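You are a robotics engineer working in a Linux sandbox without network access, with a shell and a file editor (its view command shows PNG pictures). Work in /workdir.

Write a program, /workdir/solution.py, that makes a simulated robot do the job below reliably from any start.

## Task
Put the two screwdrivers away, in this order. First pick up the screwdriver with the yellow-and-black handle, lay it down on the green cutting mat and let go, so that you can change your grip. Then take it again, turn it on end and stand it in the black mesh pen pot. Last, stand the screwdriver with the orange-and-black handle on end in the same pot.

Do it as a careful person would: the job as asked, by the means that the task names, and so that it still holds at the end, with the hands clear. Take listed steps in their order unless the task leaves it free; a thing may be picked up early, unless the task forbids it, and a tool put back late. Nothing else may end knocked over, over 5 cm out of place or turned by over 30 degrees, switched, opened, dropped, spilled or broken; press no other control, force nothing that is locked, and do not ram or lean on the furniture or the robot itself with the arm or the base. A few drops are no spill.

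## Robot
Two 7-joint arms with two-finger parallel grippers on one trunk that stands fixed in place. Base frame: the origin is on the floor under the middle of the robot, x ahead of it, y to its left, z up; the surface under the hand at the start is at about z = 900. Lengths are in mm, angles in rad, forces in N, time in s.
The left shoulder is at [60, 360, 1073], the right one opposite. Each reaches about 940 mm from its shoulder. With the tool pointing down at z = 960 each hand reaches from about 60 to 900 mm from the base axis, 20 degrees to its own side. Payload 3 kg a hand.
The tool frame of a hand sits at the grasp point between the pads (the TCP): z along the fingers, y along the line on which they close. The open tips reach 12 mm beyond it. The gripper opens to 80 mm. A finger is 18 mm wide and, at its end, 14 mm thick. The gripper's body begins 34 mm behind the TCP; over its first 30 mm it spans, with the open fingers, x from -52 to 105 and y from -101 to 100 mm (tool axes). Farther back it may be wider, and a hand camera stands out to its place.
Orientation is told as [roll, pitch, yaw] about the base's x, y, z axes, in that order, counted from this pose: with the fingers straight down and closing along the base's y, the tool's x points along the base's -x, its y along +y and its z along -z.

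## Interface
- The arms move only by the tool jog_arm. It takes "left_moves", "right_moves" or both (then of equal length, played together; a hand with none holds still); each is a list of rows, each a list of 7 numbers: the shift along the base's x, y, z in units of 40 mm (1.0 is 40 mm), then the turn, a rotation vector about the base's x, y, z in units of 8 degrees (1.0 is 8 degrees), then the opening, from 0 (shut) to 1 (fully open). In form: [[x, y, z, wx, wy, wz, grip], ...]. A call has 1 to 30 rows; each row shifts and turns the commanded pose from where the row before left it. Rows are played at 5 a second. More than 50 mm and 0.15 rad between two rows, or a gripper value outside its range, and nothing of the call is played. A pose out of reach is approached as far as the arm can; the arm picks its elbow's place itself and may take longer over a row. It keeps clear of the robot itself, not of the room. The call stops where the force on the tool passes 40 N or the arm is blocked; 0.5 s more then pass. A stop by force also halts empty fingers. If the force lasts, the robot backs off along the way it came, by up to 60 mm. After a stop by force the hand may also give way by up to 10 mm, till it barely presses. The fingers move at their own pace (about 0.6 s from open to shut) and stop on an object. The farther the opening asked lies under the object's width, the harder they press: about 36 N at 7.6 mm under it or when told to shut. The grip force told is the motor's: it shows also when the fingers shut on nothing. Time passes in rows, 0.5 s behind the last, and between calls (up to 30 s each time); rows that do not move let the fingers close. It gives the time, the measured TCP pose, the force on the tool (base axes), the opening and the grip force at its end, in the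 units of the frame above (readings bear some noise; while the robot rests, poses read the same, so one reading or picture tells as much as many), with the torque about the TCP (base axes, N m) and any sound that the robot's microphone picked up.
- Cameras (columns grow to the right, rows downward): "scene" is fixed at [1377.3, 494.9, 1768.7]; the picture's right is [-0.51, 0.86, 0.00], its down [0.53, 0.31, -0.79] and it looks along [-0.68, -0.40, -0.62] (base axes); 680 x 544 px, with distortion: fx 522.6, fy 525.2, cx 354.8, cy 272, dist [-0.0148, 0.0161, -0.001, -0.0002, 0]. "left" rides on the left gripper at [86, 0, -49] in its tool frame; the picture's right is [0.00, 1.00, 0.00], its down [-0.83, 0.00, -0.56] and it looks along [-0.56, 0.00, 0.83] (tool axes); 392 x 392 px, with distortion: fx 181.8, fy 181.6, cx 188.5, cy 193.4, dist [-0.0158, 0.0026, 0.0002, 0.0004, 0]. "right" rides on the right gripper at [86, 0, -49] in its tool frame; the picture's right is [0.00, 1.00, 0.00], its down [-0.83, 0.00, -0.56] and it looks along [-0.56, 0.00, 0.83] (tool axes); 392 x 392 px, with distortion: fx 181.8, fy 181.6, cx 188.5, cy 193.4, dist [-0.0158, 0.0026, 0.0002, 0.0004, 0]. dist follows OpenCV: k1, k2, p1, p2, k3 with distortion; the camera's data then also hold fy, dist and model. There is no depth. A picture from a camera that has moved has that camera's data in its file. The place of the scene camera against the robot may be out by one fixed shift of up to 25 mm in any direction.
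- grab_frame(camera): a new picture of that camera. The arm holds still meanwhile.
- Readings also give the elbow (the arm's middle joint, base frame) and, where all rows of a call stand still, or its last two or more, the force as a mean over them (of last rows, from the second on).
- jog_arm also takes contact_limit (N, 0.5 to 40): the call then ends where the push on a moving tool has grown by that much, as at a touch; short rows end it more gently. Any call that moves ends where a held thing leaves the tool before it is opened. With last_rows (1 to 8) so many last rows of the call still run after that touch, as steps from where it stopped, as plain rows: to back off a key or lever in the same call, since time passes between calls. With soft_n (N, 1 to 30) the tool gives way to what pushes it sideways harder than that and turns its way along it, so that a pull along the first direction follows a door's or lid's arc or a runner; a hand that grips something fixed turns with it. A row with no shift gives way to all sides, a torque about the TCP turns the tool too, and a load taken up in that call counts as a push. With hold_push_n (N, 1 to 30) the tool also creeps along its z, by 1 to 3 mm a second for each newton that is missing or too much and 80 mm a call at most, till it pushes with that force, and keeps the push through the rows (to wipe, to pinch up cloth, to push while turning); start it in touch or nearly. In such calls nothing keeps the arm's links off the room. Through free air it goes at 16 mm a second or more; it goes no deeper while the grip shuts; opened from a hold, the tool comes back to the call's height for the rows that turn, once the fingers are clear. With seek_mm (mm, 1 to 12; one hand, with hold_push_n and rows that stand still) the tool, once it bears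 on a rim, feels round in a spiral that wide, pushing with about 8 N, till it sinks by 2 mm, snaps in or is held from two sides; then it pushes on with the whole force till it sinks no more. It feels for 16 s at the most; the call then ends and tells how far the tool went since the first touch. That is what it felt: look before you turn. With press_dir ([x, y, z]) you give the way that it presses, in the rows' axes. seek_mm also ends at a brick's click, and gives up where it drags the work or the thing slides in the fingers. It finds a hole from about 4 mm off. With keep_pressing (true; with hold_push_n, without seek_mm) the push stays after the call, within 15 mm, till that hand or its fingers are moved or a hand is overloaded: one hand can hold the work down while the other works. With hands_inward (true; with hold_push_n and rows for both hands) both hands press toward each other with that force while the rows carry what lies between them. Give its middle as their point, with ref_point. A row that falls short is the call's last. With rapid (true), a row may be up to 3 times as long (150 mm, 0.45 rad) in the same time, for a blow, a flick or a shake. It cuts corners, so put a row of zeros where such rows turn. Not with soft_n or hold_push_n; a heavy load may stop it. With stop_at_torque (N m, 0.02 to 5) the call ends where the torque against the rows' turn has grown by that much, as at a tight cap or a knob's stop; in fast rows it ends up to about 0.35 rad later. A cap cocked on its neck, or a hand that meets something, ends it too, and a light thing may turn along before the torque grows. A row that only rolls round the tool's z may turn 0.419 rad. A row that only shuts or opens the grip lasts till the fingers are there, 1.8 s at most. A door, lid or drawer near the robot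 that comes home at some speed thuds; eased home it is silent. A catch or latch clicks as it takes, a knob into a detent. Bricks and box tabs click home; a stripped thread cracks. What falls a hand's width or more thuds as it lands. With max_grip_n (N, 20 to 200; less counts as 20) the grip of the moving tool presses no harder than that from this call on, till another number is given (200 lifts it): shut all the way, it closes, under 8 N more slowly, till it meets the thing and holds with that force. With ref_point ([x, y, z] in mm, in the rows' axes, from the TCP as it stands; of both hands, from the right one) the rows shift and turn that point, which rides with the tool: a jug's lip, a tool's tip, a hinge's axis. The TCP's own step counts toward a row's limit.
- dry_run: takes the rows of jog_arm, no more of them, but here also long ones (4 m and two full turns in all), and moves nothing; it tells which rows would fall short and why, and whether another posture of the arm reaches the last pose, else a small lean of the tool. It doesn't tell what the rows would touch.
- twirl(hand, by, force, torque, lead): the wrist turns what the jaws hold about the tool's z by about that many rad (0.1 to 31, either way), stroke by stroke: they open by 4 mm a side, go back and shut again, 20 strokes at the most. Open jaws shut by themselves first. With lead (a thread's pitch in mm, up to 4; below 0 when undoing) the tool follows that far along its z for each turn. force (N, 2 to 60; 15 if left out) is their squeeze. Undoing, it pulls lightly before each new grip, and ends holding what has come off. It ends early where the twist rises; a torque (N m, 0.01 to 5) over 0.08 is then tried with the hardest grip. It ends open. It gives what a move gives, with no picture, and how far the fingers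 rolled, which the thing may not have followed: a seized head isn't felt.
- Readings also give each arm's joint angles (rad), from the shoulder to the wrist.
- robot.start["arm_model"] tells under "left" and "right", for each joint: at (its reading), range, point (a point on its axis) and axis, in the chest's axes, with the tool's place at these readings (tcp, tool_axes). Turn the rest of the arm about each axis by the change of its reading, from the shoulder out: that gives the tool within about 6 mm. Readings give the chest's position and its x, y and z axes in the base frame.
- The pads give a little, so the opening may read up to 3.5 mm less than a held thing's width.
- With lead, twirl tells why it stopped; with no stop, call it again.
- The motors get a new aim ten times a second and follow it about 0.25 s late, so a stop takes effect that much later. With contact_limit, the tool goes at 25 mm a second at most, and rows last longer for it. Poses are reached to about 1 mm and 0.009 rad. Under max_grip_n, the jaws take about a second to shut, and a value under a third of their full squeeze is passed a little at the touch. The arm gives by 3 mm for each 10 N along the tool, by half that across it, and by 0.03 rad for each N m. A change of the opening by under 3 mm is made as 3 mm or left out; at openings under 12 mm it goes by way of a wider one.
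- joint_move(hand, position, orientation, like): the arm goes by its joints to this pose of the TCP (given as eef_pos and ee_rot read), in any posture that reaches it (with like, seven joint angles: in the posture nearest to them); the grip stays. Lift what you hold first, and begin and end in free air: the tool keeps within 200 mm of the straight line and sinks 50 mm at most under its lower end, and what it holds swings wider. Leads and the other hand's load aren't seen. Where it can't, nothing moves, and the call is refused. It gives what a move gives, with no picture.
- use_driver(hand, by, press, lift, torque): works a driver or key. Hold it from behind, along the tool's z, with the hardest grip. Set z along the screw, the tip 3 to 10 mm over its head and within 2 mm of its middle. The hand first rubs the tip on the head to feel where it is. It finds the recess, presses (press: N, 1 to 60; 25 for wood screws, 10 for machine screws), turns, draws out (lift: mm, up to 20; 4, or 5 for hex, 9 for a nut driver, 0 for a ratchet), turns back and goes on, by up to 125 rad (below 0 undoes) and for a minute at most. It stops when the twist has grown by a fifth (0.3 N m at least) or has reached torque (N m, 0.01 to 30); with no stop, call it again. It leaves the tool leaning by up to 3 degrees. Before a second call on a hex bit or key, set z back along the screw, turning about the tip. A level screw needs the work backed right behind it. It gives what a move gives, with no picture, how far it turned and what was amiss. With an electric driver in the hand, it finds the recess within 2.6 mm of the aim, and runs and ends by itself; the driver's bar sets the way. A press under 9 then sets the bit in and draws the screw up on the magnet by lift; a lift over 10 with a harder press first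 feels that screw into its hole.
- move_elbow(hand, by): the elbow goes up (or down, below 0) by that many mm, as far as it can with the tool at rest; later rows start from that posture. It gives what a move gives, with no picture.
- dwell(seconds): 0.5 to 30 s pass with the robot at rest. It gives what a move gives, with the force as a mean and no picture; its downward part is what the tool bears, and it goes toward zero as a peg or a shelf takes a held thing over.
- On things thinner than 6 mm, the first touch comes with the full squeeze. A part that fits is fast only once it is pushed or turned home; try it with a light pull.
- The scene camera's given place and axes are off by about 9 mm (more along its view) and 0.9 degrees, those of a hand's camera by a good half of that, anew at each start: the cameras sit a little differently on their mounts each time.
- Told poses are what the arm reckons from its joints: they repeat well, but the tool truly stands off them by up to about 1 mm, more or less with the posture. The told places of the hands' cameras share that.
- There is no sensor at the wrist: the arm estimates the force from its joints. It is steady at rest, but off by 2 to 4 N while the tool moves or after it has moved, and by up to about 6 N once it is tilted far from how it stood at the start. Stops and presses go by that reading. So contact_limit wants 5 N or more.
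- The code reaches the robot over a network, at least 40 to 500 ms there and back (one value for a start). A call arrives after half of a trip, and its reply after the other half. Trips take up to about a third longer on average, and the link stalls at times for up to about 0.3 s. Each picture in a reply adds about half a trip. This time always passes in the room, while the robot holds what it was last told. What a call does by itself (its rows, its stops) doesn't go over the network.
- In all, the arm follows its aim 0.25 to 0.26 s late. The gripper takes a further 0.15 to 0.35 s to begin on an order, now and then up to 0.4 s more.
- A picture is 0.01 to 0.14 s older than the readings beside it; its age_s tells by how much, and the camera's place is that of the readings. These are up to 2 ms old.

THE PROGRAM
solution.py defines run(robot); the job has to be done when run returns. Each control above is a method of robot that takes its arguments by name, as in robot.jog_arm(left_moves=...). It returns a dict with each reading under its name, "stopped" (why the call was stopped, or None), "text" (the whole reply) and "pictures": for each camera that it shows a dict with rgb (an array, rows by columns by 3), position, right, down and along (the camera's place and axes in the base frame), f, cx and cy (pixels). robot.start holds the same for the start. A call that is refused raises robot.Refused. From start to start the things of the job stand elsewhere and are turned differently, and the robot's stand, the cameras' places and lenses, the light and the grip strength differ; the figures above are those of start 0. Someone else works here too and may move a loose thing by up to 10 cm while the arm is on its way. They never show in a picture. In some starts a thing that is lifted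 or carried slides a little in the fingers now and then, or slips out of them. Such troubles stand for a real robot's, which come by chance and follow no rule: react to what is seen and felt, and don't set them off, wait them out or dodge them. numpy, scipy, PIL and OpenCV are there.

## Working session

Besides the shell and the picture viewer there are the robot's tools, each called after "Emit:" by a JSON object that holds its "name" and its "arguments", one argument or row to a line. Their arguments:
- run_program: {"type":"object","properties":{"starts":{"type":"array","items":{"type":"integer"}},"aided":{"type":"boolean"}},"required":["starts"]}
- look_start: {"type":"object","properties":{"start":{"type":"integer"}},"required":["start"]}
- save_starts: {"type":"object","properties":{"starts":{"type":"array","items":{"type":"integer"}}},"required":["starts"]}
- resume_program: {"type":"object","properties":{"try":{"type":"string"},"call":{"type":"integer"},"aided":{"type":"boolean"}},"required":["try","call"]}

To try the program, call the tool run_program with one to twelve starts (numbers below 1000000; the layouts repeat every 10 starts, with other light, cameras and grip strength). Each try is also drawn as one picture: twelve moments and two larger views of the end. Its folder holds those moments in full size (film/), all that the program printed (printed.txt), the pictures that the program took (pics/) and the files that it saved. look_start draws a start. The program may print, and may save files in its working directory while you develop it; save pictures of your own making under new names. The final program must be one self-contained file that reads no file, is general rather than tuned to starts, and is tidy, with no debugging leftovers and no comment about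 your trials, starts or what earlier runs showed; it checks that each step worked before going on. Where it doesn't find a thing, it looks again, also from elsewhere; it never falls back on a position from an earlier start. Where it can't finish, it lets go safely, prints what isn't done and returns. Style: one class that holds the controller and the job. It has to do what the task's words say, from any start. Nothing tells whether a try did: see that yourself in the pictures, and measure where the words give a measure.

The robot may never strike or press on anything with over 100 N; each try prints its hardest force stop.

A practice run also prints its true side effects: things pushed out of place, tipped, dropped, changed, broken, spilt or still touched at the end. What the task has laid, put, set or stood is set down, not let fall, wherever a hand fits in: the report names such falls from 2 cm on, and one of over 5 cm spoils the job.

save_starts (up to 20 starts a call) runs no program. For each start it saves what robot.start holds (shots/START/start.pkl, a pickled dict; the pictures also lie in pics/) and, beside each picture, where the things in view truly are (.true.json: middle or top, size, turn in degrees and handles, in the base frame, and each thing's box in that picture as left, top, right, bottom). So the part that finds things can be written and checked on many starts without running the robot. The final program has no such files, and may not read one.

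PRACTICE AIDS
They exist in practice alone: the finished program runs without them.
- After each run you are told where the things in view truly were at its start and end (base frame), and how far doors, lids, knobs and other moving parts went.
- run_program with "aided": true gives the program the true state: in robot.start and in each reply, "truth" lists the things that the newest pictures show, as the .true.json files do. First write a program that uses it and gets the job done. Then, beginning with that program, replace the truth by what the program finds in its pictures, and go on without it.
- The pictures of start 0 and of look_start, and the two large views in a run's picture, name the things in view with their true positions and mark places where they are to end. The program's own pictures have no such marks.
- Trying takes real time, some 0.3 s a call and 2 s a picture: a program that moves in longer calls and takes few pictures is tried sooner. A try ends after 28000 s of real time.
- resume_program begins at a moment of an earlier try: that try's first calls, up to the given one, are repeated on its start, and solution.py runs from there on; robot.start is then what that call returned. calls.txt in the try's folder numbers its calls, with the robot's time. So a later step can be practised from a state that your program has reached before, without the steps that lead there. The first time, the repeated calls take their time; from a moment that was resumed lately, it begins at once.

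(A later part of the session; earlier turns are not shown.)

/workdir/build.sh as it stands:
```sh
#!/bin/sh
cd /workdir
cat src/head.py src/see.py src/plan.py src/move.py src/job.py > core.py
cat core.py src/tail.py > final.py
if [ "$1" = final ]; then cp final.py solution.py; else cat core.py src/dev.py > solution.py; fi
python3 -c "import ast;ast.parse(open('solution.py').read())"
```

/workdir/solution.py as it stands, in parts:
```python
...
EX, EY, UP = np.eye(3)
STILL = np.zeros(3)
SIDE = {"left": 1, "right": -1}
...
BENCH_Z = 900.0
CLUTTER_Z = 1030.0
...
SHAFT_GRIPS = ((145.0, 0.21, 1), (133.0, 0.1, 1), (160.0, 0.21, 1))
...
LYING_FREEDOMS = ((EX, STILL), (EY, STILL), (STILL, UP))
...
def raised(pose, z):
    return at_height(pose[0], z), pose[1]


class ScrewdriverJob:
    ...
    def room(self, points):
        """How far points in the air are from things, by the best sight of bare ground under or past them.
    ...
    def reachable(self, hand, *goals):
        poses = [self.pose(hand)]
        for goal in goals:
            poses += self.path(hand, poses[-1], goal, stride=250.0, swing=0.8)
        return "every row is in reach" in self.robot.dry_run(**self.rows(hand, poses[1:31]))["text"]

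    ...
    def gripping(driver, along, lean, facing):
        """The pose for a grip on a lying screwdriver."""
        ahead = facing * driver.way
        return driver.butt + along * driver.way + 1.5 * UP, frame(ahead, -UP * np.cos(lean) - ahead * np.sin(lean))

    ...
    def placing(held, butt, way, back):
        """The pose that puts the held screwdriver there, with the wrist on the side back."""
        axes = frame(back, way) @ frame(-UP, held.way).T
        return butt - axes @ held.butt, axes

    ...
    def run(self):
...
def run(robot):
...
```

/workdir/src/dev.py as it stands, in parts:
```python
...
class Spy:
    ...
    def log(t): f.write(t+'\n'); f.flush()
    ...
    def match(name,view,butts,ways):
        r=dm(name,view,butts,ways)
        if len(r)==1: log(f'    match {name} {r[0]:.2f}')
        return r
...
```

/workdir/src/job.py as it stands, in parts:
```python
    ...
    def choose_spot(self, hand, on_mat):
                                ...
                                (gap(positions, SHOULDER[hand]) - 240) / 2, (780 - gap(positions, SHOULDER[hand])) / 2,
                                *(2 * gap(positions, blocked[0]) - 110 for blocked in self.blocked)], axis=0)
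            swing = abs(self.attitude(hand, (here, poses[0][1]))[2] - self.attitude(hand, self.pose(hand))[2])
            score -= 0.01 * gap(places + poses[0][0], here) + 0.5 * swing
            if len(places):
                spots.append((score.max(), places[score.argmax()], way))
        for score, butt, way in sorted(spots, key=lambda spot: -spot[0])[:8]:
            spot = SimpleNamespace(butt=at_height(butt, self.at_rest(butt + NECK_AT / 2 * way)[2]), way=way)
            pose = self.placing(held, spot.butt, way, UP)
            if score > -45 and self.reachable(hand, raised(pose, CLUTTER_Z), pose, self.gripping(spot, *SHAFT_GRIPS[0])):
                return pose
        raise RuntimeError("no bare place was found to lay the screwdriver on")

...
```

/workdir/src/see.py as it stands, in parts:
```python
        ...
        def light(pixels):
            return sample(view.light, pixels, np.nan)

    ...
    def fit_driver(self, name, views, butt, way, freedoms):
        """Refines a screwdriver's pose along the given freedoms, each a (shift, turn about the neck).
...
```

```bash
cd /workdir && grep -v "^    fit\|^see_pot\|^see_lying" runs/012_start34/log.txt | cut -c1-190 | tail -n +60
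```

```text
still_there(yellow,left) -> {butt=[525.1, 390.5, 918.5] way=[-0.01, 1.0, 0.0] match=0.74 black=0.92} [0.0s]
  jog 54 left n1  t 83.5 at [524.4, 530.5, 919.8] w 5.6 g 21.0 F [-0.7, 0.8, 2.1] q7 -2.251  
pick_up(yellow) -> left [0.5s]
level_route(left) -> (([524.4, 530.5, 965.0],arr),([436.0, 380.0, 965.0],arr),([436.0, 380.0, 965.0],arr),([462.7, 71.9, 965.0],arr)) [0.3s]
  jog 57 left n3  t 85.4 at [524.1, 530.1, 964.5] w 5.6 g 21.0 F [-1.3, 0.8, -1.7] q7 -2.155  
  jog 58 left n9  t 87.8 at [435.6, 379.9, 965.5] w 5.6 g 20.9 F [-0.2, 0.5, -0.6] q7 -1.712  
  jog 59 left n20  t 92.5 at [463.6, 72.1, 965.5] w 5.6 g 20.0 F [-1.4, 0.1, 0.4] q7 1.84  
  jog 60 left n13  t 95.7 at [409.6, -23.6, 1168.8] w 5.6 g 20.7 F [0.0, -1.6, -1.4] q7 0.998  
turn_on_end(left) -> None [0.4s]
  jog 61 right n21  t 100.6 at [406.3, -307.0, 1109.1] w 80.0 g 0.0 F [-0.7, 0.7, -1.0] q7 0.728  
PIC v16 right call 62 yellow centre [409.0, -25.0, 1131.0] orange butt [358.6, -441.2, 915.0] way [0.42, 0.91, 0.0] pot [355.0, -115.0, 949.0] tilt 0
place_in_pot(left) -> ([-8.5, 14.7, -0.0],inf) [0.0s]
see_held(left) -> {butt=[408.8, -22.9, 1024.4] way=[-0.05, -0.1, 0.99] match=0.84 black=0.91} [0.0s]
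  jog 63 left n6  t 102.7 at [352.3, -84.1, 1165.9] w 5.6 g 21.1 F [0.3, 0.4, -0.4] q7 0.935  
  jog 64 left n1  t 103.5 at [352.0, -83.8, 1166.4] w 5.6 g 21.2 F [0.3, 0.7, -0.6] q7 0.934  
PIC v17 right call 65 yellow centre [350.0, -90.0, 1129.0] orange butt [358.6, -441.2, 915.0] way [0.42, 0.91, 0.0] pot [355.0, -115.0, 949.0] tilt 0
see_held(left) -> {butt=[346.1, -98.8, 1021.1] way=[-0.0, 0.03, 1.0] match=0.87 black=0.92} [0.0s]
  jog 66 left n1  t 104.7 at [350.8, -87.6, 1168.9] w 5.6 g 21.0 F [-0.5, 1.7, -1.0] q7 0.949  
  jog 67 left n1  t 105.5 at [349.8, -87.0, 1168.8] w 5.6 g 21.5 F [-0.2, 1.4, -0.9] q7 0.956  
PIC v18 right call 68 yellow centre [348.0, -92.0, 1131.0] orange butt [358.6, -441.2, 915.0] way [0.42, 0.91, 0.0] pot [355.0, -115.0, 949.0] tilt 0
see_held(left) -> {butt=[343.9, -99.4, 1023.0] way=[-0.0, 0.01, 1.0] match=0.86 black=0.92} [0.0s]
line_up(left) -> None [0.2s]
  jog 69 left n30 6.0 t 109.2 at [349.7, -87.8, 1117.7] w 5.4 g 21.0 F [-0.6, 0.8, -0.7] q7 0.846 stopped in row 14 (left hand): the force on the tool changed by as much as was asked; the co
  jog 70 left n18 6.0 t 110.3 at [350.1, -87.3, 1117.7] w 5.4 g 20.3 F [-0.6, 0.7, -1.0] q7 0.846 stopped in row 2 (left hand): the force on the tool changed by as much as was asked; the com
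  jog 71 left n18 9.0 t 111.5 at [350.0, -87.4, 1117.5] w 5.4 g 20.4 F [-0.7, 0.2, -0.8] q7 0.845 stopped in row 3 (left hand): the force on the tool changed by as much as was asked; the com
  jog 72 left n18 9.0 t 112.6 at [350.4, -87.7, 1117.4] w 5.4 g 21.1 F [-0.4, 0.5, -0.5] q7 0.846 stopped in row 2 (left hand): the force on the tool changed by as much as was asked; the com
PIC v19 right call 73 yellow centre [349.0, -91.0, 1080.0] orange butt [358.6, -441.2, 915.0] way [0.42, 0.91, 0.0] pot [355.0, -114.0, 949.0] tilt 0
see_held(left) -> {butt=[346.0, -97.3, 972.7] way=[-0.0, 0.01, 1.0] match=0.80 black=0.90} [0.0s]
sink(left) -> False [0.1s]
  jog 74 left n5  t 114.5 at [349.9, -86.6, 1137.5] w 5.4 g 21.4 F [-1.2, -0.2, -1.3] q7 0.888  
PIC v20 right call 75 yellow centre [348.0, -90.0, 1100.0] orange butt [358.6, -441.2, 915.0] way [0.42, 0.91, 0.0] pot [354.0, -112.0, 949.0] tilt 0
  jog 76 left n4  t 116.5 at [349.5, -87.1, 1168.9] w 5.4 g 21.3 F [0.4, 1.4, -0.9] q7 0.956  
comes_out(left) -> True [0.3s]
PIC v21 right call 77 yellow centre [348.0, -91.0, 1132.0] orange butt [358.6, -441.2, 915.0] way [0.42, 0.91, 0.0] pot [354.0, -112.0, 949.0] tilt 0
see_held(left) -> {butt=[346.8, -94.0, 1023.4] way=[-0.02, -0.03, 1.0] match=0.86 black=0.92} [0.0s]
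  jog 78 left n1  t 117.6 at [351.0, -88.3, 1167.5] w 5.4 g 20.7 F [0.3, 0.9, -0.5] q7 0.923  
  jog 79 left n1  t 118.4 at [351.8, -87.3, 1168.7] w 5.4 g 20.9 F [1.0, 0.8, -0.3] q7 0.93  
  jog 80 left n1  t 119.3 at [351.3, -88.1, 1167.1] w 5.4 g 20.8 F [0.7, 0.8, -0.4] q7 0.935  
  jog 81 left n1  t 120.1 at [351.4, -87.6, 1168.9] w 5.4 g 21.1 F [0.8, 0.6, -1.0] q7 0.927  
  jog 82 left n1  t 121.0 at [350.8, -87.4, 1167.3] w 5.4 g 21.4 F [1.1, 0.5, -0.4] q7 0.923  
PIC v22 right call 83 yellow centre [349.0, -92.0, 1130.0] orange butt [358.6, -441.2, 915.0] way [0.42, 0.91, 0.0] pot [354.0, -112.0, 949.0] tilt 0
see_held(left) -> {butt=[345.2, -101.6, 1022.6] way=[-0.0, 0.03, 1.0] match=0.86 black=0.92} [0.0s]
  jog 84 left n1  t 122.1 at [350.6, -87.7, 1168.8] w 5.4 g 21.1 F [0.2, -0.1, 0.6] q7 0.944  
  jog 85 left n1  t 122.9 at [351.4, -88.1, 1167.6] w 5.4 g 20.6 F [0.4, 0.1, 0.1] q7 0.934  
  jog 86 left n1  t 123.8 at [350.5, -87.4, 1167.3] w 5.4 g 20.8 F [0.9, -0.3, -0.3] q7 0.932  
  jog 87 left n1  t 124.6 at [350.5, -87.5, 1168.1] w 5.4 g 20.9 F [0.7, -0.3, -0.5] q7 0.93  
PIC v23 right call 88 yellow centre [349.0, -92.0, 1131.0] orange butt [358.6, -441.2, 915.0] way [0.42, 0.91, 0.0] pot [354.0, -112.0, 949.0] tilt 0
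see_held(left) -> {butt=[346.1, -99.6, 1023.0] way=[-0.01, 0.01, 1.0] match=0.86 black=0.92} [0.0s]
line_up(left) -> None [0.2s]
  jog 89 left n30 6.0 t 131.4 at [351.2, -87.6, 1047.3] w 5.4 g 21.2 F [0.7, 0.2, 1.6] q7 0.677 stopped in row 29 (left hand): the force on the tool changed by as much as was asked; the comm
PIC v24 right call 90 yellow centre [349.0, -92.0, 1011.0] orange butt [358.6, -441.2, 915.0] way [0.42, 0.91, 0.0] pot [354.0, -112.0, 949.0] tilt 0
see_held(left) -> {butt=[346.2, -98.2, 903.1] way=[-0.0, 0.01, 1.0] match=0.81 black=0.95} [0.0s]
sink(left) -> True [0.1s]
  jog 91 left n1  t 132.8 at [351.3, -87.6, 1047.3] w 16.4 g 0.2 F [1.0, 0.4, 1.3] q7 0.677  
  jog 92 left n1  t 134.0 at [351.3, -87.6, 1047.3] w 36.4 g 0.0 F [0.8, 0.6, 1.5] q7 0.677  
  jog 93 left n7  t 136.1 at [401.0, -1.2, 1055.7] w 36.4 g 0.1 F [-0.2, -0.2, -0.1] q7 0.693  
  jog 94 left n1  t 137.8 at [400.9, -1.4, 1055.6] w 80.0 g 0.1 F [0.2, 0.0, -0.2] q7 0.693  
PIC v25 left call 95 yellow centre [348.0, -95.0, 1010.0] orange butt [358.6, -441.2, 915.0] way [0.42, 0.91, 0.0] pot [354.0, -112.0, 949.0] tilt 0
PIC v26 right call 96 yellow centre [348.0, -95.0, 1010.0] orange butt [358.6, -441.2, 915.0] way [0.42, 0.91, 0.0] pot [354.0, -112.0, 949.0] tilt 0
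see_standing(yellow) -> {butt=[-6.2, 14.2, 1.0] way=[-0.01, -0.01, 1.0] match=0.85 black=0.95} [0.1s]
see_standing(orange) -> None [0.0s]
stand_in_pot(yellow) -> None [2.2s]
place_in_pot(left) -> ([7.4, -15.9, 0.0],1.31) [0.0s]
place_in_pot(left) -> ([7.4, -15.9, 0.0],1.31) [0.0s]
place_in_pot(left) -> ([7.4, -15.9, 0.0],1.31) [0.0s]
  jog 97 left n4  t 139.8 at [400.9, -1.6, 1175.5] w 80.0 g 0.1 F [0.8, 1.2, 1.2] q7 0.939  
  jog 98 left n20  t 144.4 at [380.5, 500.8, 1249.4] w 80.0 g 0.0 F [0.2, 0.0, -1.3] q7 -0.325  
  jog 99 right n2  t 145.5 at [406.4, -307.3, 1176.1] w 80.0 g 0.1 F [-0.7, 2.0, -1.6] q7 0.88  
  jog 100 right n30  t 152.1 at [403.1, -342.6, 1175.7] w 80.0 g 0.0 F [-0.4, 1.2, -0.7] q7 -0.941  
  jog 101 right n2  t 153.2 at [402.1, -345.2, 1120.2] w 80.0 g 0.0 F [-0.5, 0.2, 0.9] q7 -0.939  
PIC v27 right call 102 yellow centre [348.0, -95.0, 1010.0] orange butt [358.6, -441.2, 915.0] way [0.42, 0.91, 0.0] pot [354.0, -112.0, 949.0] tilt 0
choose_grip(right,orange) -> None [0.0s]
choose_grip(right,orange) -> (58.00,0.00,1) [0.0s]
  jog 104 right n2  t 155.1 at [402.5, -345.0, 1176.6] w 80.0 g 0.1 F [-0.2, -0.2, -1.2] q7 -0.935  
  jog 105 right n25  t 160.8 at [385.1, -387.1, 1176.0] w 80.0 g 0.1 F [-0.8, 0.6, -0.4] q7 1.735  
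  jog 106 right n2  t 161.8 at [384.5, -387.6, 1119.4] w 80.0 g 0.0 F [-1.5, 1.9, -1.2] q7 1.73  
  jog 107 right n5  t 163.5 at [384.3, -387.8, 997.2] w 58.0 g 0.0 F [-1.4, -1.3, -0.5] q7 1.723  
PIC v28 right call 108 yellow centre [348.0, -95.0, 1010.0] orange butt [358.6, -441.2, 915.0] way [0.42, 0.91, 0.0] pot [354.0, -112.0, 949.0] tilt 0
still_there(orange,right) -> {butt=[358.0, -442.6, 915.5] way=[0.42, 0.91, 0.0] match=0.85 black=0.97} [0.0s]
  jog 109 right n1  t 164.6 at [382.1, -389.8, 987.5] w 58.0 g 0.1 F [-1.5, 0.8, -0.2] q7 1.709  
  jog 110 right n16 6.0 t 168.4 at [382.5, -390.3, 916.5] w 58.0 g 0.1 F [-1.0, -0.1, -0.4] q7 1.712  
PIC v29 right call 111 yellow centre [348.0, -95.0, 1010.0] orange butt [358.6, -441.2, 915.0] way [0.42, 0.91, 0.0] pot [354.0, -112.0, 949.0] tilt 0
still_there(orange,right) -> {butt=[358.8, -442.2, 915.5] way=[0.43, 0.9, 0.0] match=0.86 black=0.99} [0.0s]
  jog 112 right n1  t 170.4 at [382.5, -390.3, 916.6] w 33.0 g 20.8 F [-1.2, -0.4, -0.5] q7 1.714  
pick_up(orange) -> right [0.7s]
choose_spot(right) -> ([356.0, -406.2, 916.6],arr) [0.3s]
level_route(right) -> (([382.5, -390.3, 965.0],arr),([356.0, -406.2, 965.0],arr)) [0.2s]
  jog 115 right n3  t 172.4 at [382.2, -389.7, 965.5] w 33.0 g 20.6 F [-1.3, -0.2, -1.7] q7 1.71  
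  jog 116 right n4  t 173.9 at [356.6, -406.5, 964.8] w 33.0 g 20.3 F [-0.3, 0.5, -0.7] q7 1.283  
carry(right) -> None [0.2s]
  jog 117 right n12 6.0 t 177.1 at [355.8, -407.0, 916.5] w 33.0 g 20.9 F [0.0, -0.7, 1.3] q7 1.274 stopped in row 12 (right hand): the force on the tool changed by as much as was asked; the
  jog 118 right n1  t 178.3 at [355.8, -407.0, 916.5] w 58.0 g 0.1 F [-0.3, 0.0, 0.8] q7 1.274  
  jog 119 right n6  t 180.2 at [355.0, -406.4, 1019.9] w 58.0 g 0.2 F [-1.4, -0.6, -0.1] q7 1.278  
lay_down(right) -> None [0.5s]
stand_in_pot(orange) -> None [1.2s]
place_in_pot(left) -> ([7.4, -15.9, 0.0],1.31) [0.0s]
place_in_pot(left) -> ([7.4, -15.9, 0.0],1.31) [0.0s]
place_in_pot(left) -> ([7.4, -15.9, 0.0],1.31) [0.0s]
  jog 120 right n4  t 181.6 at [355.1, -406.3, 1175.3] w 58.0 g 0.0 F [-0.3, -0.5, -0.4] q7 1.283  
  jog 121 right n2  t 182.8 at [356.1, -357.7, 1176.2] w 58.0 g 0.1 F [0.0, -0.7, -0.4] q7 1.374  
  jog 122 right n2  t 183.8 at [355.8, -357.4, 1120.4] w 58.0 g 0.1 F [-1.3, -0.1, -0.3] q7 1.368  
  jog 123 right n1  t 184.9 at [355.9, -357.5, 1120.2] w 80.0 g 0.2 F [-1.5, -0.1, -0.9] q7 1.368  
PIC v30 right call 124 yellow centre [348.0, -95.0, 1010.0] orange butt [356.0, -463.0, 915.0] way [0.0, 1.0, 0.0] pot [354.0, -112.0, 949.0] tilt 0
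choose_grip(right,orange) -> (145.00,0.21,1) [0.0s]
  jog 126 right n6  t 187.5 at [353.8, -318.1, 997.2] w 58.0 g 0.1 F [-1.4, -0.8, -0.1] q7 1.583  
PIC v31 right call 127 yellow centre [348.0, -95.0, 1010.0] orange butt [356.0, -463.0, 915.0] way [0.0, 1.0, 0.0] pot [354.0, -112.0, 949.0] tilt 0
still_there(orange,right) -> {butt=[356.2, -462.6, 915.5] way=[-0.0, 1.0, 0.0] match=0.82 black=0.93} [0.0s]
  jog 128 right n1  t 188.6 at [355.8, -317.1, 987.0] w 58.0 g 0.1 F [-0.1, -0.6, 0.1] q7 1.59  
  jog 129 right n16 6.0 t 192.4 at [356.1, -317.3, 916.8] w 58.0 g 0.1 F [-1.0, 0.0, -0.2] q7 1.651  
PIC v32 right call 130 yellow centre [348.0, -95.0, 1010.0] orange butt [356.0, -463.0, 915.0] way [0.0, 1.0, 0.0] pot [354.0, -112.0, 949.0] tilt 0
still_there(orange,right) -> {butt=[357.5, -456.8, 915.5] way=[-0.0, 1.0, 0.0] match=0.82 black=0.92} [0.0s]
  jog 131 right n1  t 194.3 at [356.0, -317.3, 916.9] w 5.6 g 21.2 F [-1.2, 0.0, -0.3] q7 1.651  
pick_up(orange) -> right [0.6s]
level_route(right) -> (([356.0, -317.3, 965.0],arr),([307.5, -281.0, 965.0],arr)) [0.2s]
  jog 134 right n3  t 196.1 at [356.3, -318.0, 965.1] w 5.6 g 21.0 F [-0.8, -0.3, -0.8] q7 1.6  
  jog 135 right n5  t 197.8 at [307.1, -280.4, 964.9] w 5.6 g 20.9 F [-0.6, -0.3, -1.3] q7 0.634  
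  jog 136 right n13  t 201.1 at [406.1, -204.5, 1167.3] w 5.6 g 21.3 F [0.0, 0.4, -2.5] q7 0.754  
turn_on_end(right) -> None [0.4s]
  jog 137 left n21  t 205.9 at [404.0, 80.3, 1175.6] w 80.0 g 0.1 F [-1.2, 0.7, 0.7] q7 0.998  
  jog 138 left n2  t 207.0 at [404.1, 81.1, 1110.6] w 80.0 g 0.0 F [1.3, 0.5, 1.8] q7 0.845  
PIC v33 left call 139 yellow centre [348.0, -95.0, 1010.0] orange centre [405.0, -203.0, 1127.0] pot [354.0, -112.0, 949.0] tilt 0
    match yellow 2.11
place_in_pot(right) -> ([7.4, -15.9, 0.0],1.31) [0.0s]
see_held(right) -> {butt=[408.9, -209.4, 1020.6] way=[-0.05, 0.08, 1.0] match=0.83 black=0.91} [0.0s]
  jog 140 right n6  t 209.1 at [366.7, -136.5, 1170.0] w 5.6 g 20.8 F [-0.5, 0.6, -2.0] q7 0.796  
PIC v34 left call 141 yellow centre [348.0, -95.0, 1010.0] orange centre [363.0, -131.0, 1130.0] pot [354.0, -112.0, 949.0] tilt 0
see_held(right) -> {butt=[360.0, -126.1, 1023.4] way=[0.01, -0.01, 1.0] match=0.84 black=0.92} [0.0s]
  jog 142 right n1  t 210.2 at [368.1, -138.3, 1169.8] w 5.6 g 21.2 F [-1.1, 1.7, -0.4] q7 0.789  
  jog 143 right n1  t 211.1 at [368.5, -138.4, 1169.5] w 5.6 g 20.9 F [-0.8, 0.3, -1.4] q7 0.794  
PIC v35 left call 144 yellow centre [348.0, -95.0, 1010.0] orange centre [365.0, -133.0, 1129.0] pot [354.0, -112.0, 949.0] tilt 0
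see_held(right) -> {butt=[361.9, -128.2, 1022.8] way=[0.01, -0.01, 1.0] match=0.83 black=0.92} [0.0s]
line_up(right) -> None [0.2s]
  jog 145 right n30 6.0 t 218.0 at [368.8, -138.9, 1045.3] w 5.6 g 20.7 F [-0.4, 0.2, -0.3] q7 0.571 stopped in row 30 (right hand): the force on the tool changed by as much as was asked; th
PIC v36 left call 146 yellow centre [348.0, -95.0, 1010.0] orange centre [366.0, -134.0, 1007.0] pot [354.0, -112.0, 949.0] tilt 0
see_held(right) -> {butt=[364.4, -130.8, 899.0] way=[0.0, -0.01, 1.0] match=0.80 black=0.88} [0.0s]
sink(right) -> True [0.1s]
  jog 147 right n1  t 219.6 at [368.9, -138.8, 1045.6] w 16.4 g 0.1 F [0.3, 0.2, 0.6] q7 0.571  
  jog 148 right n1  t 220.6 at [368.9, -138.8, 1045.5] w 36.4 g 0.1 F [0.2, 0.0, 0.6] q7 0.571  
  jog 149 right n7  t 222.7 at [418.2, -224.9, 1056.2] w 36.4 g 0.0 F [-0.7, 0.7, -0.8] q7 0.614  
  jog 150 right n1  t 224.4 at [418.2, -225.1, 1056.2] w 80.0 g 0.1 F [-0.8, 0.5, -0.7] q7 0.614  
PIC v37 right call 151 yellow centre [348.0, -95.0, 1010.0] orange centre [364.0, -130.0, 1005.0] pot [354.0, -112.0, 949.0] tilt 0
PIC v38 left call 152 yellow centre [348.0, -95.0, 1010.0] orange centre [364.0, -130.0, 1005.0] pot [354.0, -112.0, 949.0] tilt 0
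see_standing(yellow) -> {butt=[-6.0, 14.8, 2.2] way=[-0.02, -0.01, 1.0] match=0.59 black=0.63} [0.2s]
see_standing(orange) -> {butt=[8.6, -13.2, 1.1] way=[-0.01, -0.02, 1.0] match=0.77 black=0.93} [0.0s]
stand_in_pot(orange) -> None [1.6s]
  jog 153 left n2  t 226.1 at [403.7, 81.4, 1176.1] w 80.0 g 0.1 F [-0.1, -0.4, 1.2] q7 1.004  
  jog 154 left n21  t 230.9 at [381.3, 498.4, 1249.4] w 80.0 g 0.1 F [0.5, -0.7, -1.4] q7 -0.302  
  jog 155 right n3  t 232.2 at [418.3, -224.7, 1175.9] w 80.0 g 0.0 F [-0.2, 1.2, -1.3] q7 0.771  
  jog 156 right n20  t 237.0 at [380.0, -501.3, 1250.5] w 80.0 g 0.1 F [-2.0, 0.1, -1.0] q7 -0.627  
stand_back() -> None [0.0s]
```

```bash
cd /workdir && grep -v "^    fit\|^see_pot\|^see_lying\|^  jog\|^place_in\|^PIC\|^level_route" runs/012_start14/log.txt | cut -c1-170; cat runs/012_start14/printed.txt; ls runs/012_start14 | head -5
```

```text
solve_mount() -> ([-3.3, 2.4, 1.2, -0.0, -0.0, -0.0],[355.0, -114.2, 900.0],0.70) [0.0s]
solve_mount() -> ([1.4, -1.2, -0.1, 0.0, 0.0, -0.0],[355.6, -114.2, 900.0],0.82) [0.0s]
survey() -> None [3.1s]
choose_grip(left,yellow) -> (70.00,0.00,1) [0.0s]
still_there(yellow,left) -> {butt=[420.2, 118.9, 915.5] way=[0.14, 0.99, 0.0] match=0.83 black=0.98} [0.0s]
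still_there(yellow,left) -> {butt=[421.6, 121.9, 915.5] way=[0.14, 0.99, 0.0] match=0.88 black=0.99} [0.0s]
pick_up(yellow) -> left [0.5s]
choose_spot(left) -> ([524.0, 545.7, 919.7],arr) [0.1s]
carry(left) -> None [0.3s]
lay_down(left) -> None [0.4s]
lay_on_mat(yellow) -> None [1.4s]
choose_grip(left,yellow) -> (145.00,0.21,1) [0.0s]
still_there(yellow,left) -> {butt=[524.3, 617.4, 918.5] way=[0.03, -1.0, 0.0] match=0.78 black=0.96} [0.0s]
still_there(yellow,left) -> {butt=[521.2, 611.7, 918.5] way=[0.06, -1.0, 0.0] match=0.80 black=0.80} [0.0s]
pick_up(yellow) -> left [0.5s]
turn_on_end RAISED RuntimeError('the yellow screwdriver slipped out of the fingers')
stand_in_pot RAISED RuntimeError('the yellow screwdriver slipped out of the fingers')
stand_back() -> None [0.0s]
see_standing(yellow) -> None [0.0s]
see_standing(orange) -> None [0.0s]
look_into_pot() -> None [0.4s]
recover() -> None [0.4s]
choose_grip(left,yellow) -> (145.00,0.21,1) [0.0s]
still_there(yellow,left) -> {butt=[528.8, 615.8, 918.5] way=[0.0, -1.0, 0.0] match=0.78 black=0.96} [0.0s]
still_there(yellow,left) -> {butt=[524.2, 611.2, 918.5] way=[0.04, -1.0, 0.0] match=0.81 black=0.79} [0.0s]
pick_up(yellow) -> left [0.6s]
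turn_on_end RAISED RuntimeError('the yellow screwdriver slipped out of the fingers')
stand_in_pot RAISED RuntimeError('the yellow screwdriver slipped out of the fingers')
stand_back() -> None [0.0s]
see_standing(yellow) -> None [0.0s]
see_standing(orange) -> None [0.0s]
look_into_pot() -> None [0.4s]
recover() -> None [0.4s]
choose_grip(left,yellow) -> (145.00,0.21,1) [0.0s]
still_there(yellow,left) -> {butt=[493.8, 264.3, 915.5] way=[-0.51, -0.86, 0.0] match=0.77 black=0.95} [0.0s]
still_there(yellow,left) -> {butt=[488.0, 265.7, 915.5] way=[-0.46, -0.89, 0.0] match=0.81 black=0.77} [0.0s]
pick_up(yellow) -> left [0.7s]
turn_on_end RAISED RuntimeError('the yellow screwdriver slipped out of the fingers')
stand_in_pot RAISED RuntimeError('the yellow screwdriver slipped out of the fingers')
stand_back() -> None [0.0s]
see_standing(yellow) -> None [0.0s]
see_standing(orange) -> None [0.0s]
look_into_pot() -> None [0.4s]
recover() -> None [0.4s]
choose_grip(left,yellow) -> (145.00,0.21,1) [0.0s]
still_there(yellow,left) -> {butt=[478.4, 197.5, 915.5] way=[-0.66, -0.75, 0.0] match=0.78 black=0.92} [0.0s]
still_there(yellow,left) -> {butt=[472.6, 196.2, 915.5] way=[-0.64, -0.77, 0.0] match=0.75 black=0.76} [0.0s]
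pick_up(yellow) -> left [0.7s]
turn_on_end(left) -> None [0.4s]
see_held(left) -> {butt=[408.8, -20.2, 1021.2] way=[-0.03, -0.05, 1.0] match=0.86 black=0.89} [0.0s]
see_held(left) -> {butt=[346.5, -101.6, 1023.5] way=[-0.02, 0.01, 1.0] match=0.85 black=0.91} [0.0s]
see_held(left) -> {butt=[345.7, -98.2, 1023.2] way=[-0.01, 0.01, 1.0] match=0.85 black=0.91} [0.0s]
line_up(left) -> None [0.2s]
see_held(left) -> {butt=[346.0, -98.2, 901.9] way=[-0.01, 0.01, 1.0] match=0.81 black=0.91} [0.0s]
sink(left) -> True [0.1s]
see_standing(yellow) -> {butt=[-7.3, 16.1, 1.6] way=[-0.01, -0.01, 1.0] match=0.84 black=0.90} [0.0s]
see_standing(orange) -> None [0.0s]
stand_in_pot(yellow) -> None [1.7s]
choose_grip(right,orange) -> None [0.0s]
choose_grip(right,orange) -> (40.00,0.00,1) [0.0s]
still_there(orange,right) -> {butt=[357.8, -441.2, 915.5] way=[0.43, 0.9, 0.0] match=0.87 black=0.96} [0.0s]
still_there(orange,right) -> {butt=[356.8, -440.9, 915.5] way=[0.45, 0.89, 0.0] match=0.89 black=0.99} [0.1s]
pick_up(orange) -> right [0.8s]
choose_spot(right) -> ([304.0, -589.4, 917.0],arr) [0.3s]
carry(right) -> None [0.4s]
lay_down RAISED RuntimeError('the orange screwdriver slipped out of the fingers')
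stand_in_pot RAISED RuntimeError('the orange screwdriver slipped out of the fingers')
stand_back() -> None [0.0s]
see_standing(yellow) -> {butt=[-7.4, 16.7, 1.8] way=[-0.01, -0.02, 1.0] match=0.82 black=0.90} [0.0s]
see_standing(orange) -> None [0.0s]
look_into_pot() -> None [0.4s]
recover() -> None [0.4s]
choose_grip(right,orange) -> (145.00,0.21,1) [0.0s]
still_there(orange,right) -> {butt=[288.7, -622.5, 915.5] way=[0.49, 0.87, 0.0] match=0.83 black=0.91} [0.0s]
still_there(orange,right) -> {butt=[290.6, -620.0, 915.5] way=[0.48, 0.88, 0.0] match=0.78 black=0.93} [0.0s]
pick_up(orange) -> right [0.8s]
turn_on_end(right) -> None [0.6s]
    match yellow 2.17
see_held(right) -> {butt=[413.1, -215.9, 1017.4] way=[-0.06, 0.1, 0.99] match=0.77 black=0.87} [0.0s]
see_held(right) -> {butt=[362.4, -125.2, 1025.6] way=[-0.01, 0.01, 1.0] match=0.68 black=0.88} [0.0s]
see_held(right) -> {butt=[364.3, -129.7, 1022.3] way=[0.02, -0.03, 1.0] match=0.73 black=0.88} [0.0s]
see_held(right) -> {butt=[365.0, -128.1, 1023.7] way=[-0.0, -0.02, 1.0] match=0.76 black=0.88} [0.0s]
line_up(right) -> None [0.4s]
see_held(right) -> {butt=[368.1, -132.0, 894.0] way=[-0.0, -0.02, 1.0] match=0.77 black=0.87} [0.0s]
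sink(right) -> True [0.1s]
see_standing(yellow) -> {butt=[-10.3, 16.0, 1.6] way=[0.0, -0.03, 1.0] match=0.58 black=0.66} [0.1s]
see_standing(orange) -> {butt=[10.0, -9.7, 0.8] way=[-0.02, -0.02, 1.0] match=0.78 black=0.90} [0.0s]
stand_in_pot(orange) -> None [2.2s]
stand_back() -> None [0.0s]
Setback: the yellow screwdriver slipped out of the fingers.
Setback: the yellow screwdriver slipped out of the fingers.
Setback: the yellow screwdriver slipped out of the fingers.
Setback: the orange screwdriver slipped out of the fingers.
Both screwdrivers stand in the pot.
calls.txt
film
film.png
log.txt
pics
```

```bash
cd /workdir && for d in runs/012_*; do echo $d $(grep -c "^  jog" $d/log.txt) jogs $(grep -c "^PIC" $d/log.txt) pics $(grep -c RAISED $d/log.txt) raised; grep -h "^sink\|^comes_out\|^make_room" $d/log.txt | tr '\n' ' '; echo; grep -h "^place_in_pot" $d/log.txt | tail -1; done; ./build.sh final; awk '{ if (length($0)>120) print FILENAME": "FNR": "length($0) }' solution.py; wc solution.py
```

```text
runs/012_start10 75 jogs 32 pics 0 raised
sink(left) -> True [0.1s] sink(right) -> True [0.1s] 
place_in_pot(right) -> ([8.8, -15.2, 0.0],3.48) [0.0s]
runs/012_start12 91 jogs 37 pics 2 raised
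sink(left) -> True [0.1s] sink(right) -> True [0.1s] 
place_in_pot(right) -> ([8.8, -15.2, 0.0],3.54) [0.0s]
runs/012_start13 73 jogs 30 pics 0 raised
sink(left) -> True [0.1s] sink(right) -> True [0.1s] 
place_in_pot(right) -> ([8.8, -15.2, 0.0],-0.36) [0.0s]
runs/012_start14 155 jogs 59 pics 8 raised
sink(left) -> True [0.1s] sink(right) -> True [0.1s] 
place_in_pot(right) -> ([7.4, -15.9, 0.0],3.82) [0.0s]
runs/012_start18 71 jogs 28 pics 0 raised
sink(left) -> True [0.1s] sink(right) -> True [0.1s] 
place_in_pot(right) -> ([10.0, -14.3, 0.0],1.28) [0.0s]
runs/012_start25 72 jogs 30 pics 0 raised
sink(left) -> True [0.1s] sink(right) -> True [0.1s] 
place_in_pot(right) -> ([10.0, -14.3, 0.0],0.87) [0.0s]
runs/012_start27 77 jogs 33 pics 0 raised
sink(left) -> True [0.1s] sink(right) -> True [0.1s] 
place_in_pot(right) -> ([10.0, -14.3, 0.0],0.53) [0.0s]
runs/012_start34 102 jogs 38 pics 0 raised
sink(left) -> False [0.1s] comes_out(left) -> True [0.3s] sink(left) -> True [0.1s] sink(right) -> True [0.1s] 
place_in_pot(right) -> ([7.4, -15.9, 0.0],1.31) [0.0s]
solution.py: 356: 123
solution.py: 417: 123
solution.py: 436: 123
solution.py: 709: 121
solution.py: 760: 126
solution.py: 811: 126
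solution.py: 828: 121
solution.py: 844: 127
solution.py: 946: 121
solution.py: 1021: 124
 1111  6625 58011 solution.py
```

```bash
cd /workdir && grep -B4 -A3 "turn_on_end RAISED\|lay_down RAISED" runs/012_start14/log.txt | cut -c1-230; grep -n "thud\|sound\|Sound" -i runs/012_start14/calls.txt | head
```

```text
  jog 53 left n1  t 89.1 at [528.6, 472.9, 919.5] w 5.3 g 38.8 F [-0.1, -0.6, 2.1] q7 1.702  
pick_up(yellow) -> left [0.5s]
level_route(left) -> (([528.6, 472.9, 965.0],arr),([436.0, 140.0, 965.0],arr),([436.0, 140.0, 965.0],arr),([400.9, 54.8, 965.0],arr)) [0.3s]
  jog 56 left n3  t 91.0 at [528.2, 472.7, 964.8] w 0.0 g 30.0 F [1.4, 1.7, 0.0] q7 1.637 stopped in row 3 (left hand): the held thing left the tool; the commanded pose is now the measured one 
turn_on_end RAISED RuntimeError('the yellow screwdriver slipped out of the fingers')
stand_in_pot RAISED RuntimeError('the yellow screwdriver slipped out of the fingers')
  jog 57 left n1  t 92.4 at [528.2, 472.6, 964.8] w 79.9 g 0.0 F [1.4, 1.0, 0.3] q7 1.639  
  jog 58 left n3  t 94.4 at [528.7, 471.8, 1059.1] w 79.9 g 0.1 F [0.3, 0.5, 1.5] q7 1.55  
--
level_route(left) -> (([528.9, 471.3, 965.0],arr),([436.0, 380.0, 965.0],arr),([436.0, 380.0, 965.0],arr),([410.4, 93.4, 965.0],arr)) [0.3s]
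  jog 81 left n3  t 135.0 at [529.1, 471.1, 964.3] w 5.0 g 38.7 F [-0.5, 1.1, 1.4] q7 1.607  
  jog 82 left n7  t 137.1 at [435.6, 380.1, 965.5] w 5.0 g 38.7 F [0.4, 0.9, 1.1] q7 1.717  
  jog 83 left n15  t 140.7 at [412.4, 110.7, 965.4] w 0.0 g 22.0 F [-1.5, 1.8, 1.4] q7 1.759 stopped in row 15 (left hand): the held thing left the tool; the commanded pose is now the measured one 
turn_on_end RAISED RuntimeError('the yellow screwdriver slipped out of the fingers')
stand_in_pot RAISED RuntimeError('the yellow screwdriver slipped out of the fingers')
  jog 84 left n1  t 142.1 at [412.2, 110.7, 965.5] w 79.9 g 0.0 F [-1.5, 0.9, 1.5] q7 1.759  
  jog 85 left n3  t 143.4 at [411.7, 111.4, 1060.3] w 79.9 g 0.1 F [-1.6, 0.4, 1.4] q7 1.635  
--
pick_up(yellow) -> left [0.7s]
level_route(left) -> (([420.7, 139.6, 965.0],arr),([354.5, 60.9, 965.0],arr)) [0.2s]
  jog 108 left n3  t 181.9 at [420.4, 139.4, 964.0] w 5.0 g 39.6 F [1.4, 0.2, 0.5] q7 1.763  
  jog 109 left n6  t 183.4 at [370.3, 78.6, 965.4] w 0.0 g 27.0 F [0.7, -0.5, 1.8] q7 1.864 stopped in row 5 (left hand): the held thing left the tool; the commanded pose is now the measured one 
turn_on_end RAISED RuntimeError('the yellow screwdriver slipped out of the fingers')
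stand_in_pot RAISED RuntimeError('the yellow screwdriver slipped out of the fingers')
  jog 110 left n1  t 185.0 at [370.3, 78.5, 965.5] w 79.9 g 0.1 F [0.7, 0.0, 1.9] q7 1.862  
  jog 111 left n3  t 186.2 at [369.7, 79.0, 1060.1] w 79.9 g 0.1 F [0.6, -0.2, 1.5] q7 1.744  
--
  jog 173 right n2  t 292.1 at [386.6, -439.6, 965.2] w 32.7 g 38.7 F [1.0, 2.2, -0.5] q7 1.688  
  jog 174 right n8  t 294.4 at [304.0, -589.6, 964.2] w 32.3 g 37.3 F [0.5, 0.4, -2.0] q7 1.388  
carry(right) -> None [0.4s]
  jog 175 right n12 6.0 t 295.0 at [303.7, -589.5, 961.0] w 16.8 g 0.0 F [0.7, 0.4, -1.8] q7 1.386 stopped in row 1 (right hand): the held thing left the tool; the commanded pose is now the measured one 
lay_down RAISED RuntimeError('the orange screwdriver slipped out of the fingers')
stand_in_pot RAISED RuntimeError('the orange screwdriver slipped out of the fingers')
  jog 177 right n1  t 298.4 at [303.7, -589.4, 961.2] w 79.9 g 0.0 F [0.2, 0.9, -1.6] q7 1.386  
  jog 178 right n6  t 300.2 at [303.0, -589.7, 1176.3] w 79.9 g 0.1 F [0.0, 0.4, -0.5] q7 1.382  
```

```bash
cd /workdir && rm -rf src_bak3 && cp -r src src_bak3 && for n in 356 417 436 709 760 811 828 844 946 1021; do sed -n ${n}p solution.py; done
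python3 - <<'E'
import ast,re
s=open('/workdir/solution.py').read()
t=ast.parse(s)
names=set()
for n in ast.walk(t):
    if isinstance(n,(ast.FunctionDef,)): names.add(n.name)
for n in t.body:
    if isinstance(n,ast.Assign):
        for x in ast.walk(n.targets[0]):
            if isinstance(x,ast.Name): names.add(x.id)
    if isinstance(n,(ast.Import,ast.ImportFrom)):
        for a in n.names: names.add(a.asname or a.name)
for k in sorted(names):
    c=len(re.findall(r'\b'+k+r'\b',s))
    if c<2: print('unused',k)
# unused locals
for f in ast.walk(t):
    if isinstance(f,ast.FunctionDef):
        st={x.id for x in ast.walk(f) if isinstance(x,ast.Name) and isinstance(x.ctx,ast.Store)}|{a.arg for a in f.args.args}
        ld={x.id for x in ast.walk(f) if isinstance(x,ast.Name) and isinstance(x.ctx,ast.Load)}
        u=st-ld-{'_'}
        if u: print(f.name,u)
E
```

```text
            box = np.int32(np.clip(np.r_[corners.min(0) - margin, corners.max(0) + margin], 0, view.light.shape[::-1] * 2))
        fits = [self.fit_driver(name, [view], butt, way, LYING_FREEDOMS) for score, butt, way in trials[:4] if score > 1.2]
        """A screwdriver whose neck all these views show in the pot's mouth, its butt told from the pot's foot; or None."""
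        """Looks down on the place where a screwdriver should lie. Returns the hand over it, or None if it isn't seen."""
        return seen if seen.match > 0.35 and np.linalg.norm(shift - 0.4 * (shift @ last.way) * last.way) < tolerance else None
            poses = [self.placing(held, STILL, way, UP), self.gripping(SimpleNamespace(butt=STILL, way=way), *SHAFT_GRIPS[0])]
            if score > -45 and self.reachable(hand, raised(pose, CLUTTER_Z), pose, self.gripping(spot, *SHAFT_GRIPS[0])):
        if points[..., 2].min() < BENCH_Z + 25 or balance.min() < min(balance[0] - 5, self.plan.edge + 100) or spare.min() < 0:
        """The other hand's view of the pot. If the pot has been moved, the held screwdriver is first taken beside it."""
        """Takes a lying screwdriver and stands it in the pot; if only a carrying grip fits, lays it where there is room."""
unused __init__
```

```bash
cd /workdir && python3 - <<'E'
def rep(f,a,b):
    s=open(f).read(); assert s.count(a)==1,(f,a,s.count(a)); open(f,'w').write(s.replace(a,b))
S='src/see.py'; J='src/job.py'
rep(S,"""            box = np.int32(np.clip(np.r_[corners.min(0) - margin, corners.max(0) + margin], 0, view.light.shape[::-1] * 2))
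""","""            box = np.r_[corners.min(0) - margin, corners.max(0) + margin]
            box = np.int32(np.clip(box, 0, view.light.shape[::-1] * 2))
""")
rep(S,"""        fits = [self.fit_driver(name, [view], butt, way, LYING_FREEDOMS) for score, butt, way in trials[:4] if score > 1.2]
""","""        fits = [self.fit_driver(name, [view], butt, way, LYING_FREEDOMS)
                for score, butt, way in trials[:4] if score > 1.2]
""")
rep(S,'''"""A screwdriver whose neck all these views show in the pot's mouth, its butt told from the pot's foot; or None."""''',
 '''"""A screwdriver whose neck all views show in the pot's mouth, or None. Its butt is told from the pot."""''')
rep(J,'''"""Looks down on the place where a screwdriver should lie. Returns the hand over it, or None if it isn't seen."""''',
 '''"""Looks down on where a screwdriver should lie. Returns the hand over it, or None if it isn't seen."""''')
rep(J,"""        return seen if seen.match > 0.35 and np.linalg.norm(shift - 0.4 * (shift @ last.way) * last.way) < tolerance else None
""","""        moved = np.linalg.norm(shift - 0.4 * (shift @ last.way) * last.way)
        return seen if seen.match > 0.35 and moved < tolerance else None
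""")
rep(J,"""            poses = [self.placing(held, STILL, way, UP), self.gripping(SimpleNamespace(butt=STILL, way=way), *SHAFT_GRIPS[0])]
""","""            poses = [self.placing(held, STILL, way, UP),
                     self.gripping(SimpleNamespace(butt=STILL, way=way), *SHAFT_GRIPS[0])]
""")
rep(J,"""            pose = self.placing(held, spot.butt, way, UP)
            if score > -45 and self.reachable(hand, raised(pose, CLUTTER_Z), pose, self.gripping(spot, *SHAFT_GRIPS[0])):
""","""            pose, next_grip = self.placing(held, spot.butt, way, UP), self.gripping(spot, *SHAFT_GRIPS[0])
            if score > -45 and self.reachable(hand, raised(pose, CLUTTER_Z), pose, next_grip):
""")
rep(J,"""        if points[..., 2].min() < BENCH_Z + 25 or balance.min() < min(balance[0] - 5, self.plan.edge + 100) or spare.min() < 0:
""","""        nears_edge = balance.min() < min(balance[0] - 5, self.plan.edge + 100)
        if nears_edge or spare.min() < 0 or points[..., 2].min() < BENCH_Z + 25:
""")
rep(J,'''"""The other hand's view of the pot. If the pot has been moved, the held screwdriver is first taken beside it."""''',
 '''"""The other hand's view of the pot. If the pot has been moved, the held screwdriver follows it first."""''')
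rep(J,'''"""Takes a lying screwdriver and stands it in the pot; if only a carrying grip fits, lays it where there is room."""''',
 '''"""Stands a lying screwdriver in the pot or, if only a carrying grip fits, lays it where there is room."""''')
E
./build.sh final; awk '{ if (length($0)>120) print FILENAME": "FNR": "length($0) }' solution.py; grep -h "jog_arm\|Someone\|moved" runs/012_start1*/printed.txt | head; ls runs | wc -l
```

```text
43
```

```bash
cd /workdir && python3 - <<'E'
import glob,re,numpy as np
for f in sorted(glob.glob('runs/*/log.txt')):
    last={}; out=[]; picked=set()
    for l in open(f):
        m=re.match(r'pick_up\((\w+)\)',l)
        if m: picked.add(m.group(1))
        if l.startswith('PIC'):
            for k,pat in(('pot',r'pot \[([^\]]*)\]'),('yellow',r'yellow butt \[([^\]]*)\]'),('orange',r'orange butt \[([^\]]*)\]')):
                m=re.search(pat,l)
                if m:
                    p=np.array(eval(m.group(1)))
                    if k in last and np.linalg.norm(p-last[k])>8 and k not in picked: out.append(f"{k} {l.split()[1]} call {l.split()[4]} by {np.round(p-last[k])}")
                    last[k]=p; picked.discard(k)
    print(f,out)
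E
```

```text
runs/006_start4/log.txt []
runs/007_start0/log.txt ['yellow v10 call 24 by [ -1. -64.   2.]', 'yellow v11 call 28 by [-0. -8. -2.]', 'yellow v23 call 76 by [-64. -78.   2.]', 'yellow v24 call 78 by [   0.   -1. -121.]', 'orange v31 call 108 by [-46.  87.   5.]', 'orange v33 call 112 by [  -2.   -1. -124.]']
runs/007_start1/log.txt ['yellow v17 call 56 by [-64. -84.   5.]', 'yellow v19 call 63 by [  -1.    0. -122.]', 'orange v29 call 108 by [-44.  79.  -1.]', 'orange v31 call 112 by [   0.    2. -121.]']
runs/007_start2/log.txt ['yellow v11 call 28 by [ 10. -72.   0.]', 'yellow v33 call 130 by [-67. -87.   1.]', 'yellow v34 call 132 by [   3.    2. -121.]', 'orange v41 call 160 by [-74. 112.   8.]', 'orange v43 call 170 by [  2.   1. -55.]', 'orange v44 call 172 by [-2. -1. 60.]', 'orange v46 call 179 by [  3.   2. -60.]', 'orange v47 call 181 by [-5.  3. 59.]', 'orange v49 call 188 by [ -2.   5. -63.]', 'orange v50 call 205 by [  56. -282.  -50.]', 'orange v54 call 220 by [-76. 114.   6.]', 'orange v56 call 227 by [ -0.   0. -57.]', 'orange v57 call 229 by [-1. -2. 57.]', 'orange v59 call 236 by [ -3.   4. -68.]', 'yellow v60 call 238 by [-9.  6.  0.]', 'orange v60 call 238 by [ 0.  1. 65.]', 'orange v62 call 245 by [ -2.   4. -67.]', 'orange v63 call 262 by [ 212. -239.  -42.]', 'orange v67 call 277 by [-74. 115.   6.]', 'orange v68 call 279 by [ 4. -8. -2.]', 'orange v69 call 285 by [ -2.   3. -56.]', 'orange v70 call 287 by [ 0.  0. 61.]', 'orange v72 call 294 by [ -1.   0. -66.]', 'orange v73 call 296 by [ 0.  0. 67.]', 'orange v75 call 304 by [ -3.   6. -68.]', 'orange v76 call 320 by [  70. -288.  -44.]', 'orange v80 call 335 by [-77. 117.   7.]', 'orange v82 call 343 by [ -3.   5. -57.]', 'orange v83 call 345 by [ 0.  1. 60.]', 'orange v84 call 347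 by [ 3. -8. -4.]', 'orange v85 call 353 by [ -1.   1. -68.]', 'pot v86 call 355 by [ -1. -77. -10.]', 'yellow v86 call 355 by [-25. -68.  27.]', 'orange v86 call 355 by [ 0.  1. 70.]', 'pot v87 call 359 by [-17.  -8.  -1.]', 'yellow v87 call 359 by [-9. -4. -4.]', 'orange v87 call 359 by [  95. -603.  174.]']
runs/007_start3/log.txt ['yellow v10 call 24 by [ 16. -22.   2.]', 'yellow v11 call 31 by [ 24. -36.  -2.]', 'yellow v20 call 66 by [-63. -80.   5.]', 'yellow v21 call 68 by [   0.    0. -122.]', 'orange v32 call 114 by [-45.  88.   5.]', 'orange v34 call 118 by [   1.   -4. -125.]']
runs/007_start5/log.txt []
runs/007_start6/log.txt ['yellow v17 call 54 by [-66. -82.   4.]', 'yellow v18 call 56 by [   1.    0. -121.]', 'orange v25 call 84 by [-71. 106.   4.]', 'yellow v27 call 94 by [-13.  13.   1.]', 'orange v27 call 94 by [ -6.  10. -69.]', 'pot v28 call 96 by [-2.  3. 67.]', 'yellow v28 call 96 by [-3.  7. 68.]', 'orange v28 call 96 by [-1.  2. 69.]', 'pot v29 call 100 by [  89. -278.  -67.]', 'yellow v29 call 100 by [ 106. -269.  -68.]', 'orange v29 call 100 by [  95. -442.  151.]', 'orange v31 call 107 by [  14.  114. -146.]', 'orange v32 call 110 by [-23.  50.  -6.]', 'orange v34 call 117 by [ -2.   5. -60.]', 'orange v35 call 119 by [-3.  0. 60.]', 'orange v37 call 127 by [ -3.   8. -63.]']
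runs/009_start2/log.txt ['yellow v14 call 47 by [  3. -95.   0.]']
runs/009_start5/log.txt []
runs/009_start6/log.txt []
runs/009_start7/log.txt []
runs/009_start8/log.txt []
runs/009_start9/log.txt []
runs/010_start0/log.txt []
runs/010_start2/log.txt []
runs/010_start3/log.txt []
runs/010_start8/log.txt []
runs/011_start11/log.txt []
runs/011_start14/log.txt ['yellow v11 call 32 by [30. 73.  0.]']
runs/011_start15/log.txt []
runs/011_start16/log.txt []
runs/011_start17/log.txt []
runs/011_start19/log.txt []
runs/011_start21/log.txt []
runs/011_start24/log.txt []
runs/012_start10/log.txt ['yellow v10 call 28 by [-38.  13.   0.]', 'yellow v11 call 32 by [-36.  12.   0.]']
runs/012_start12/log.txt []
runs/012_start13/log.txt []
runs/012_start14/log.txt []
runs/012_start18/log.txt []
runs/012_start25/log.txt []
runs/012_start27/log.txt ['yellow v11 call 32 by [ 33. -75.   0.]']
runs/012_start34/log.txt []
```

```bash
cd /workdir && ./build.sh && python3 - <<'E'
s=open('/workdir/solution.py').read()
assert s.endswith("    job.run()\n")
s=s[:-len("    job.run()\n")]+'''
    pip=job.place_in_pot; st={'first':True,'turns':0}
    def pip2(hand):
        r=pip(hand)
        if not job.standing and st['first']:
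            st['first']=False; log('INJECT centre'); return r[0]*0.15,r[1]
        return r
    job.place_in_pot=pip2
    toe=job.turn_on_end
    def toe2(hand):
        st['turns']+=1
        if st['turns']==2:
            log('INJECT pot'); job.pot=job.pot+np.array([35.0,SIDE[hand]*50.0,0])
        return toe(hand)
    job.turn_on_end=toe2
    job.run()
'''
open('/workdir/solution.py','w').write(s)
E
```

```text
(no output)
```

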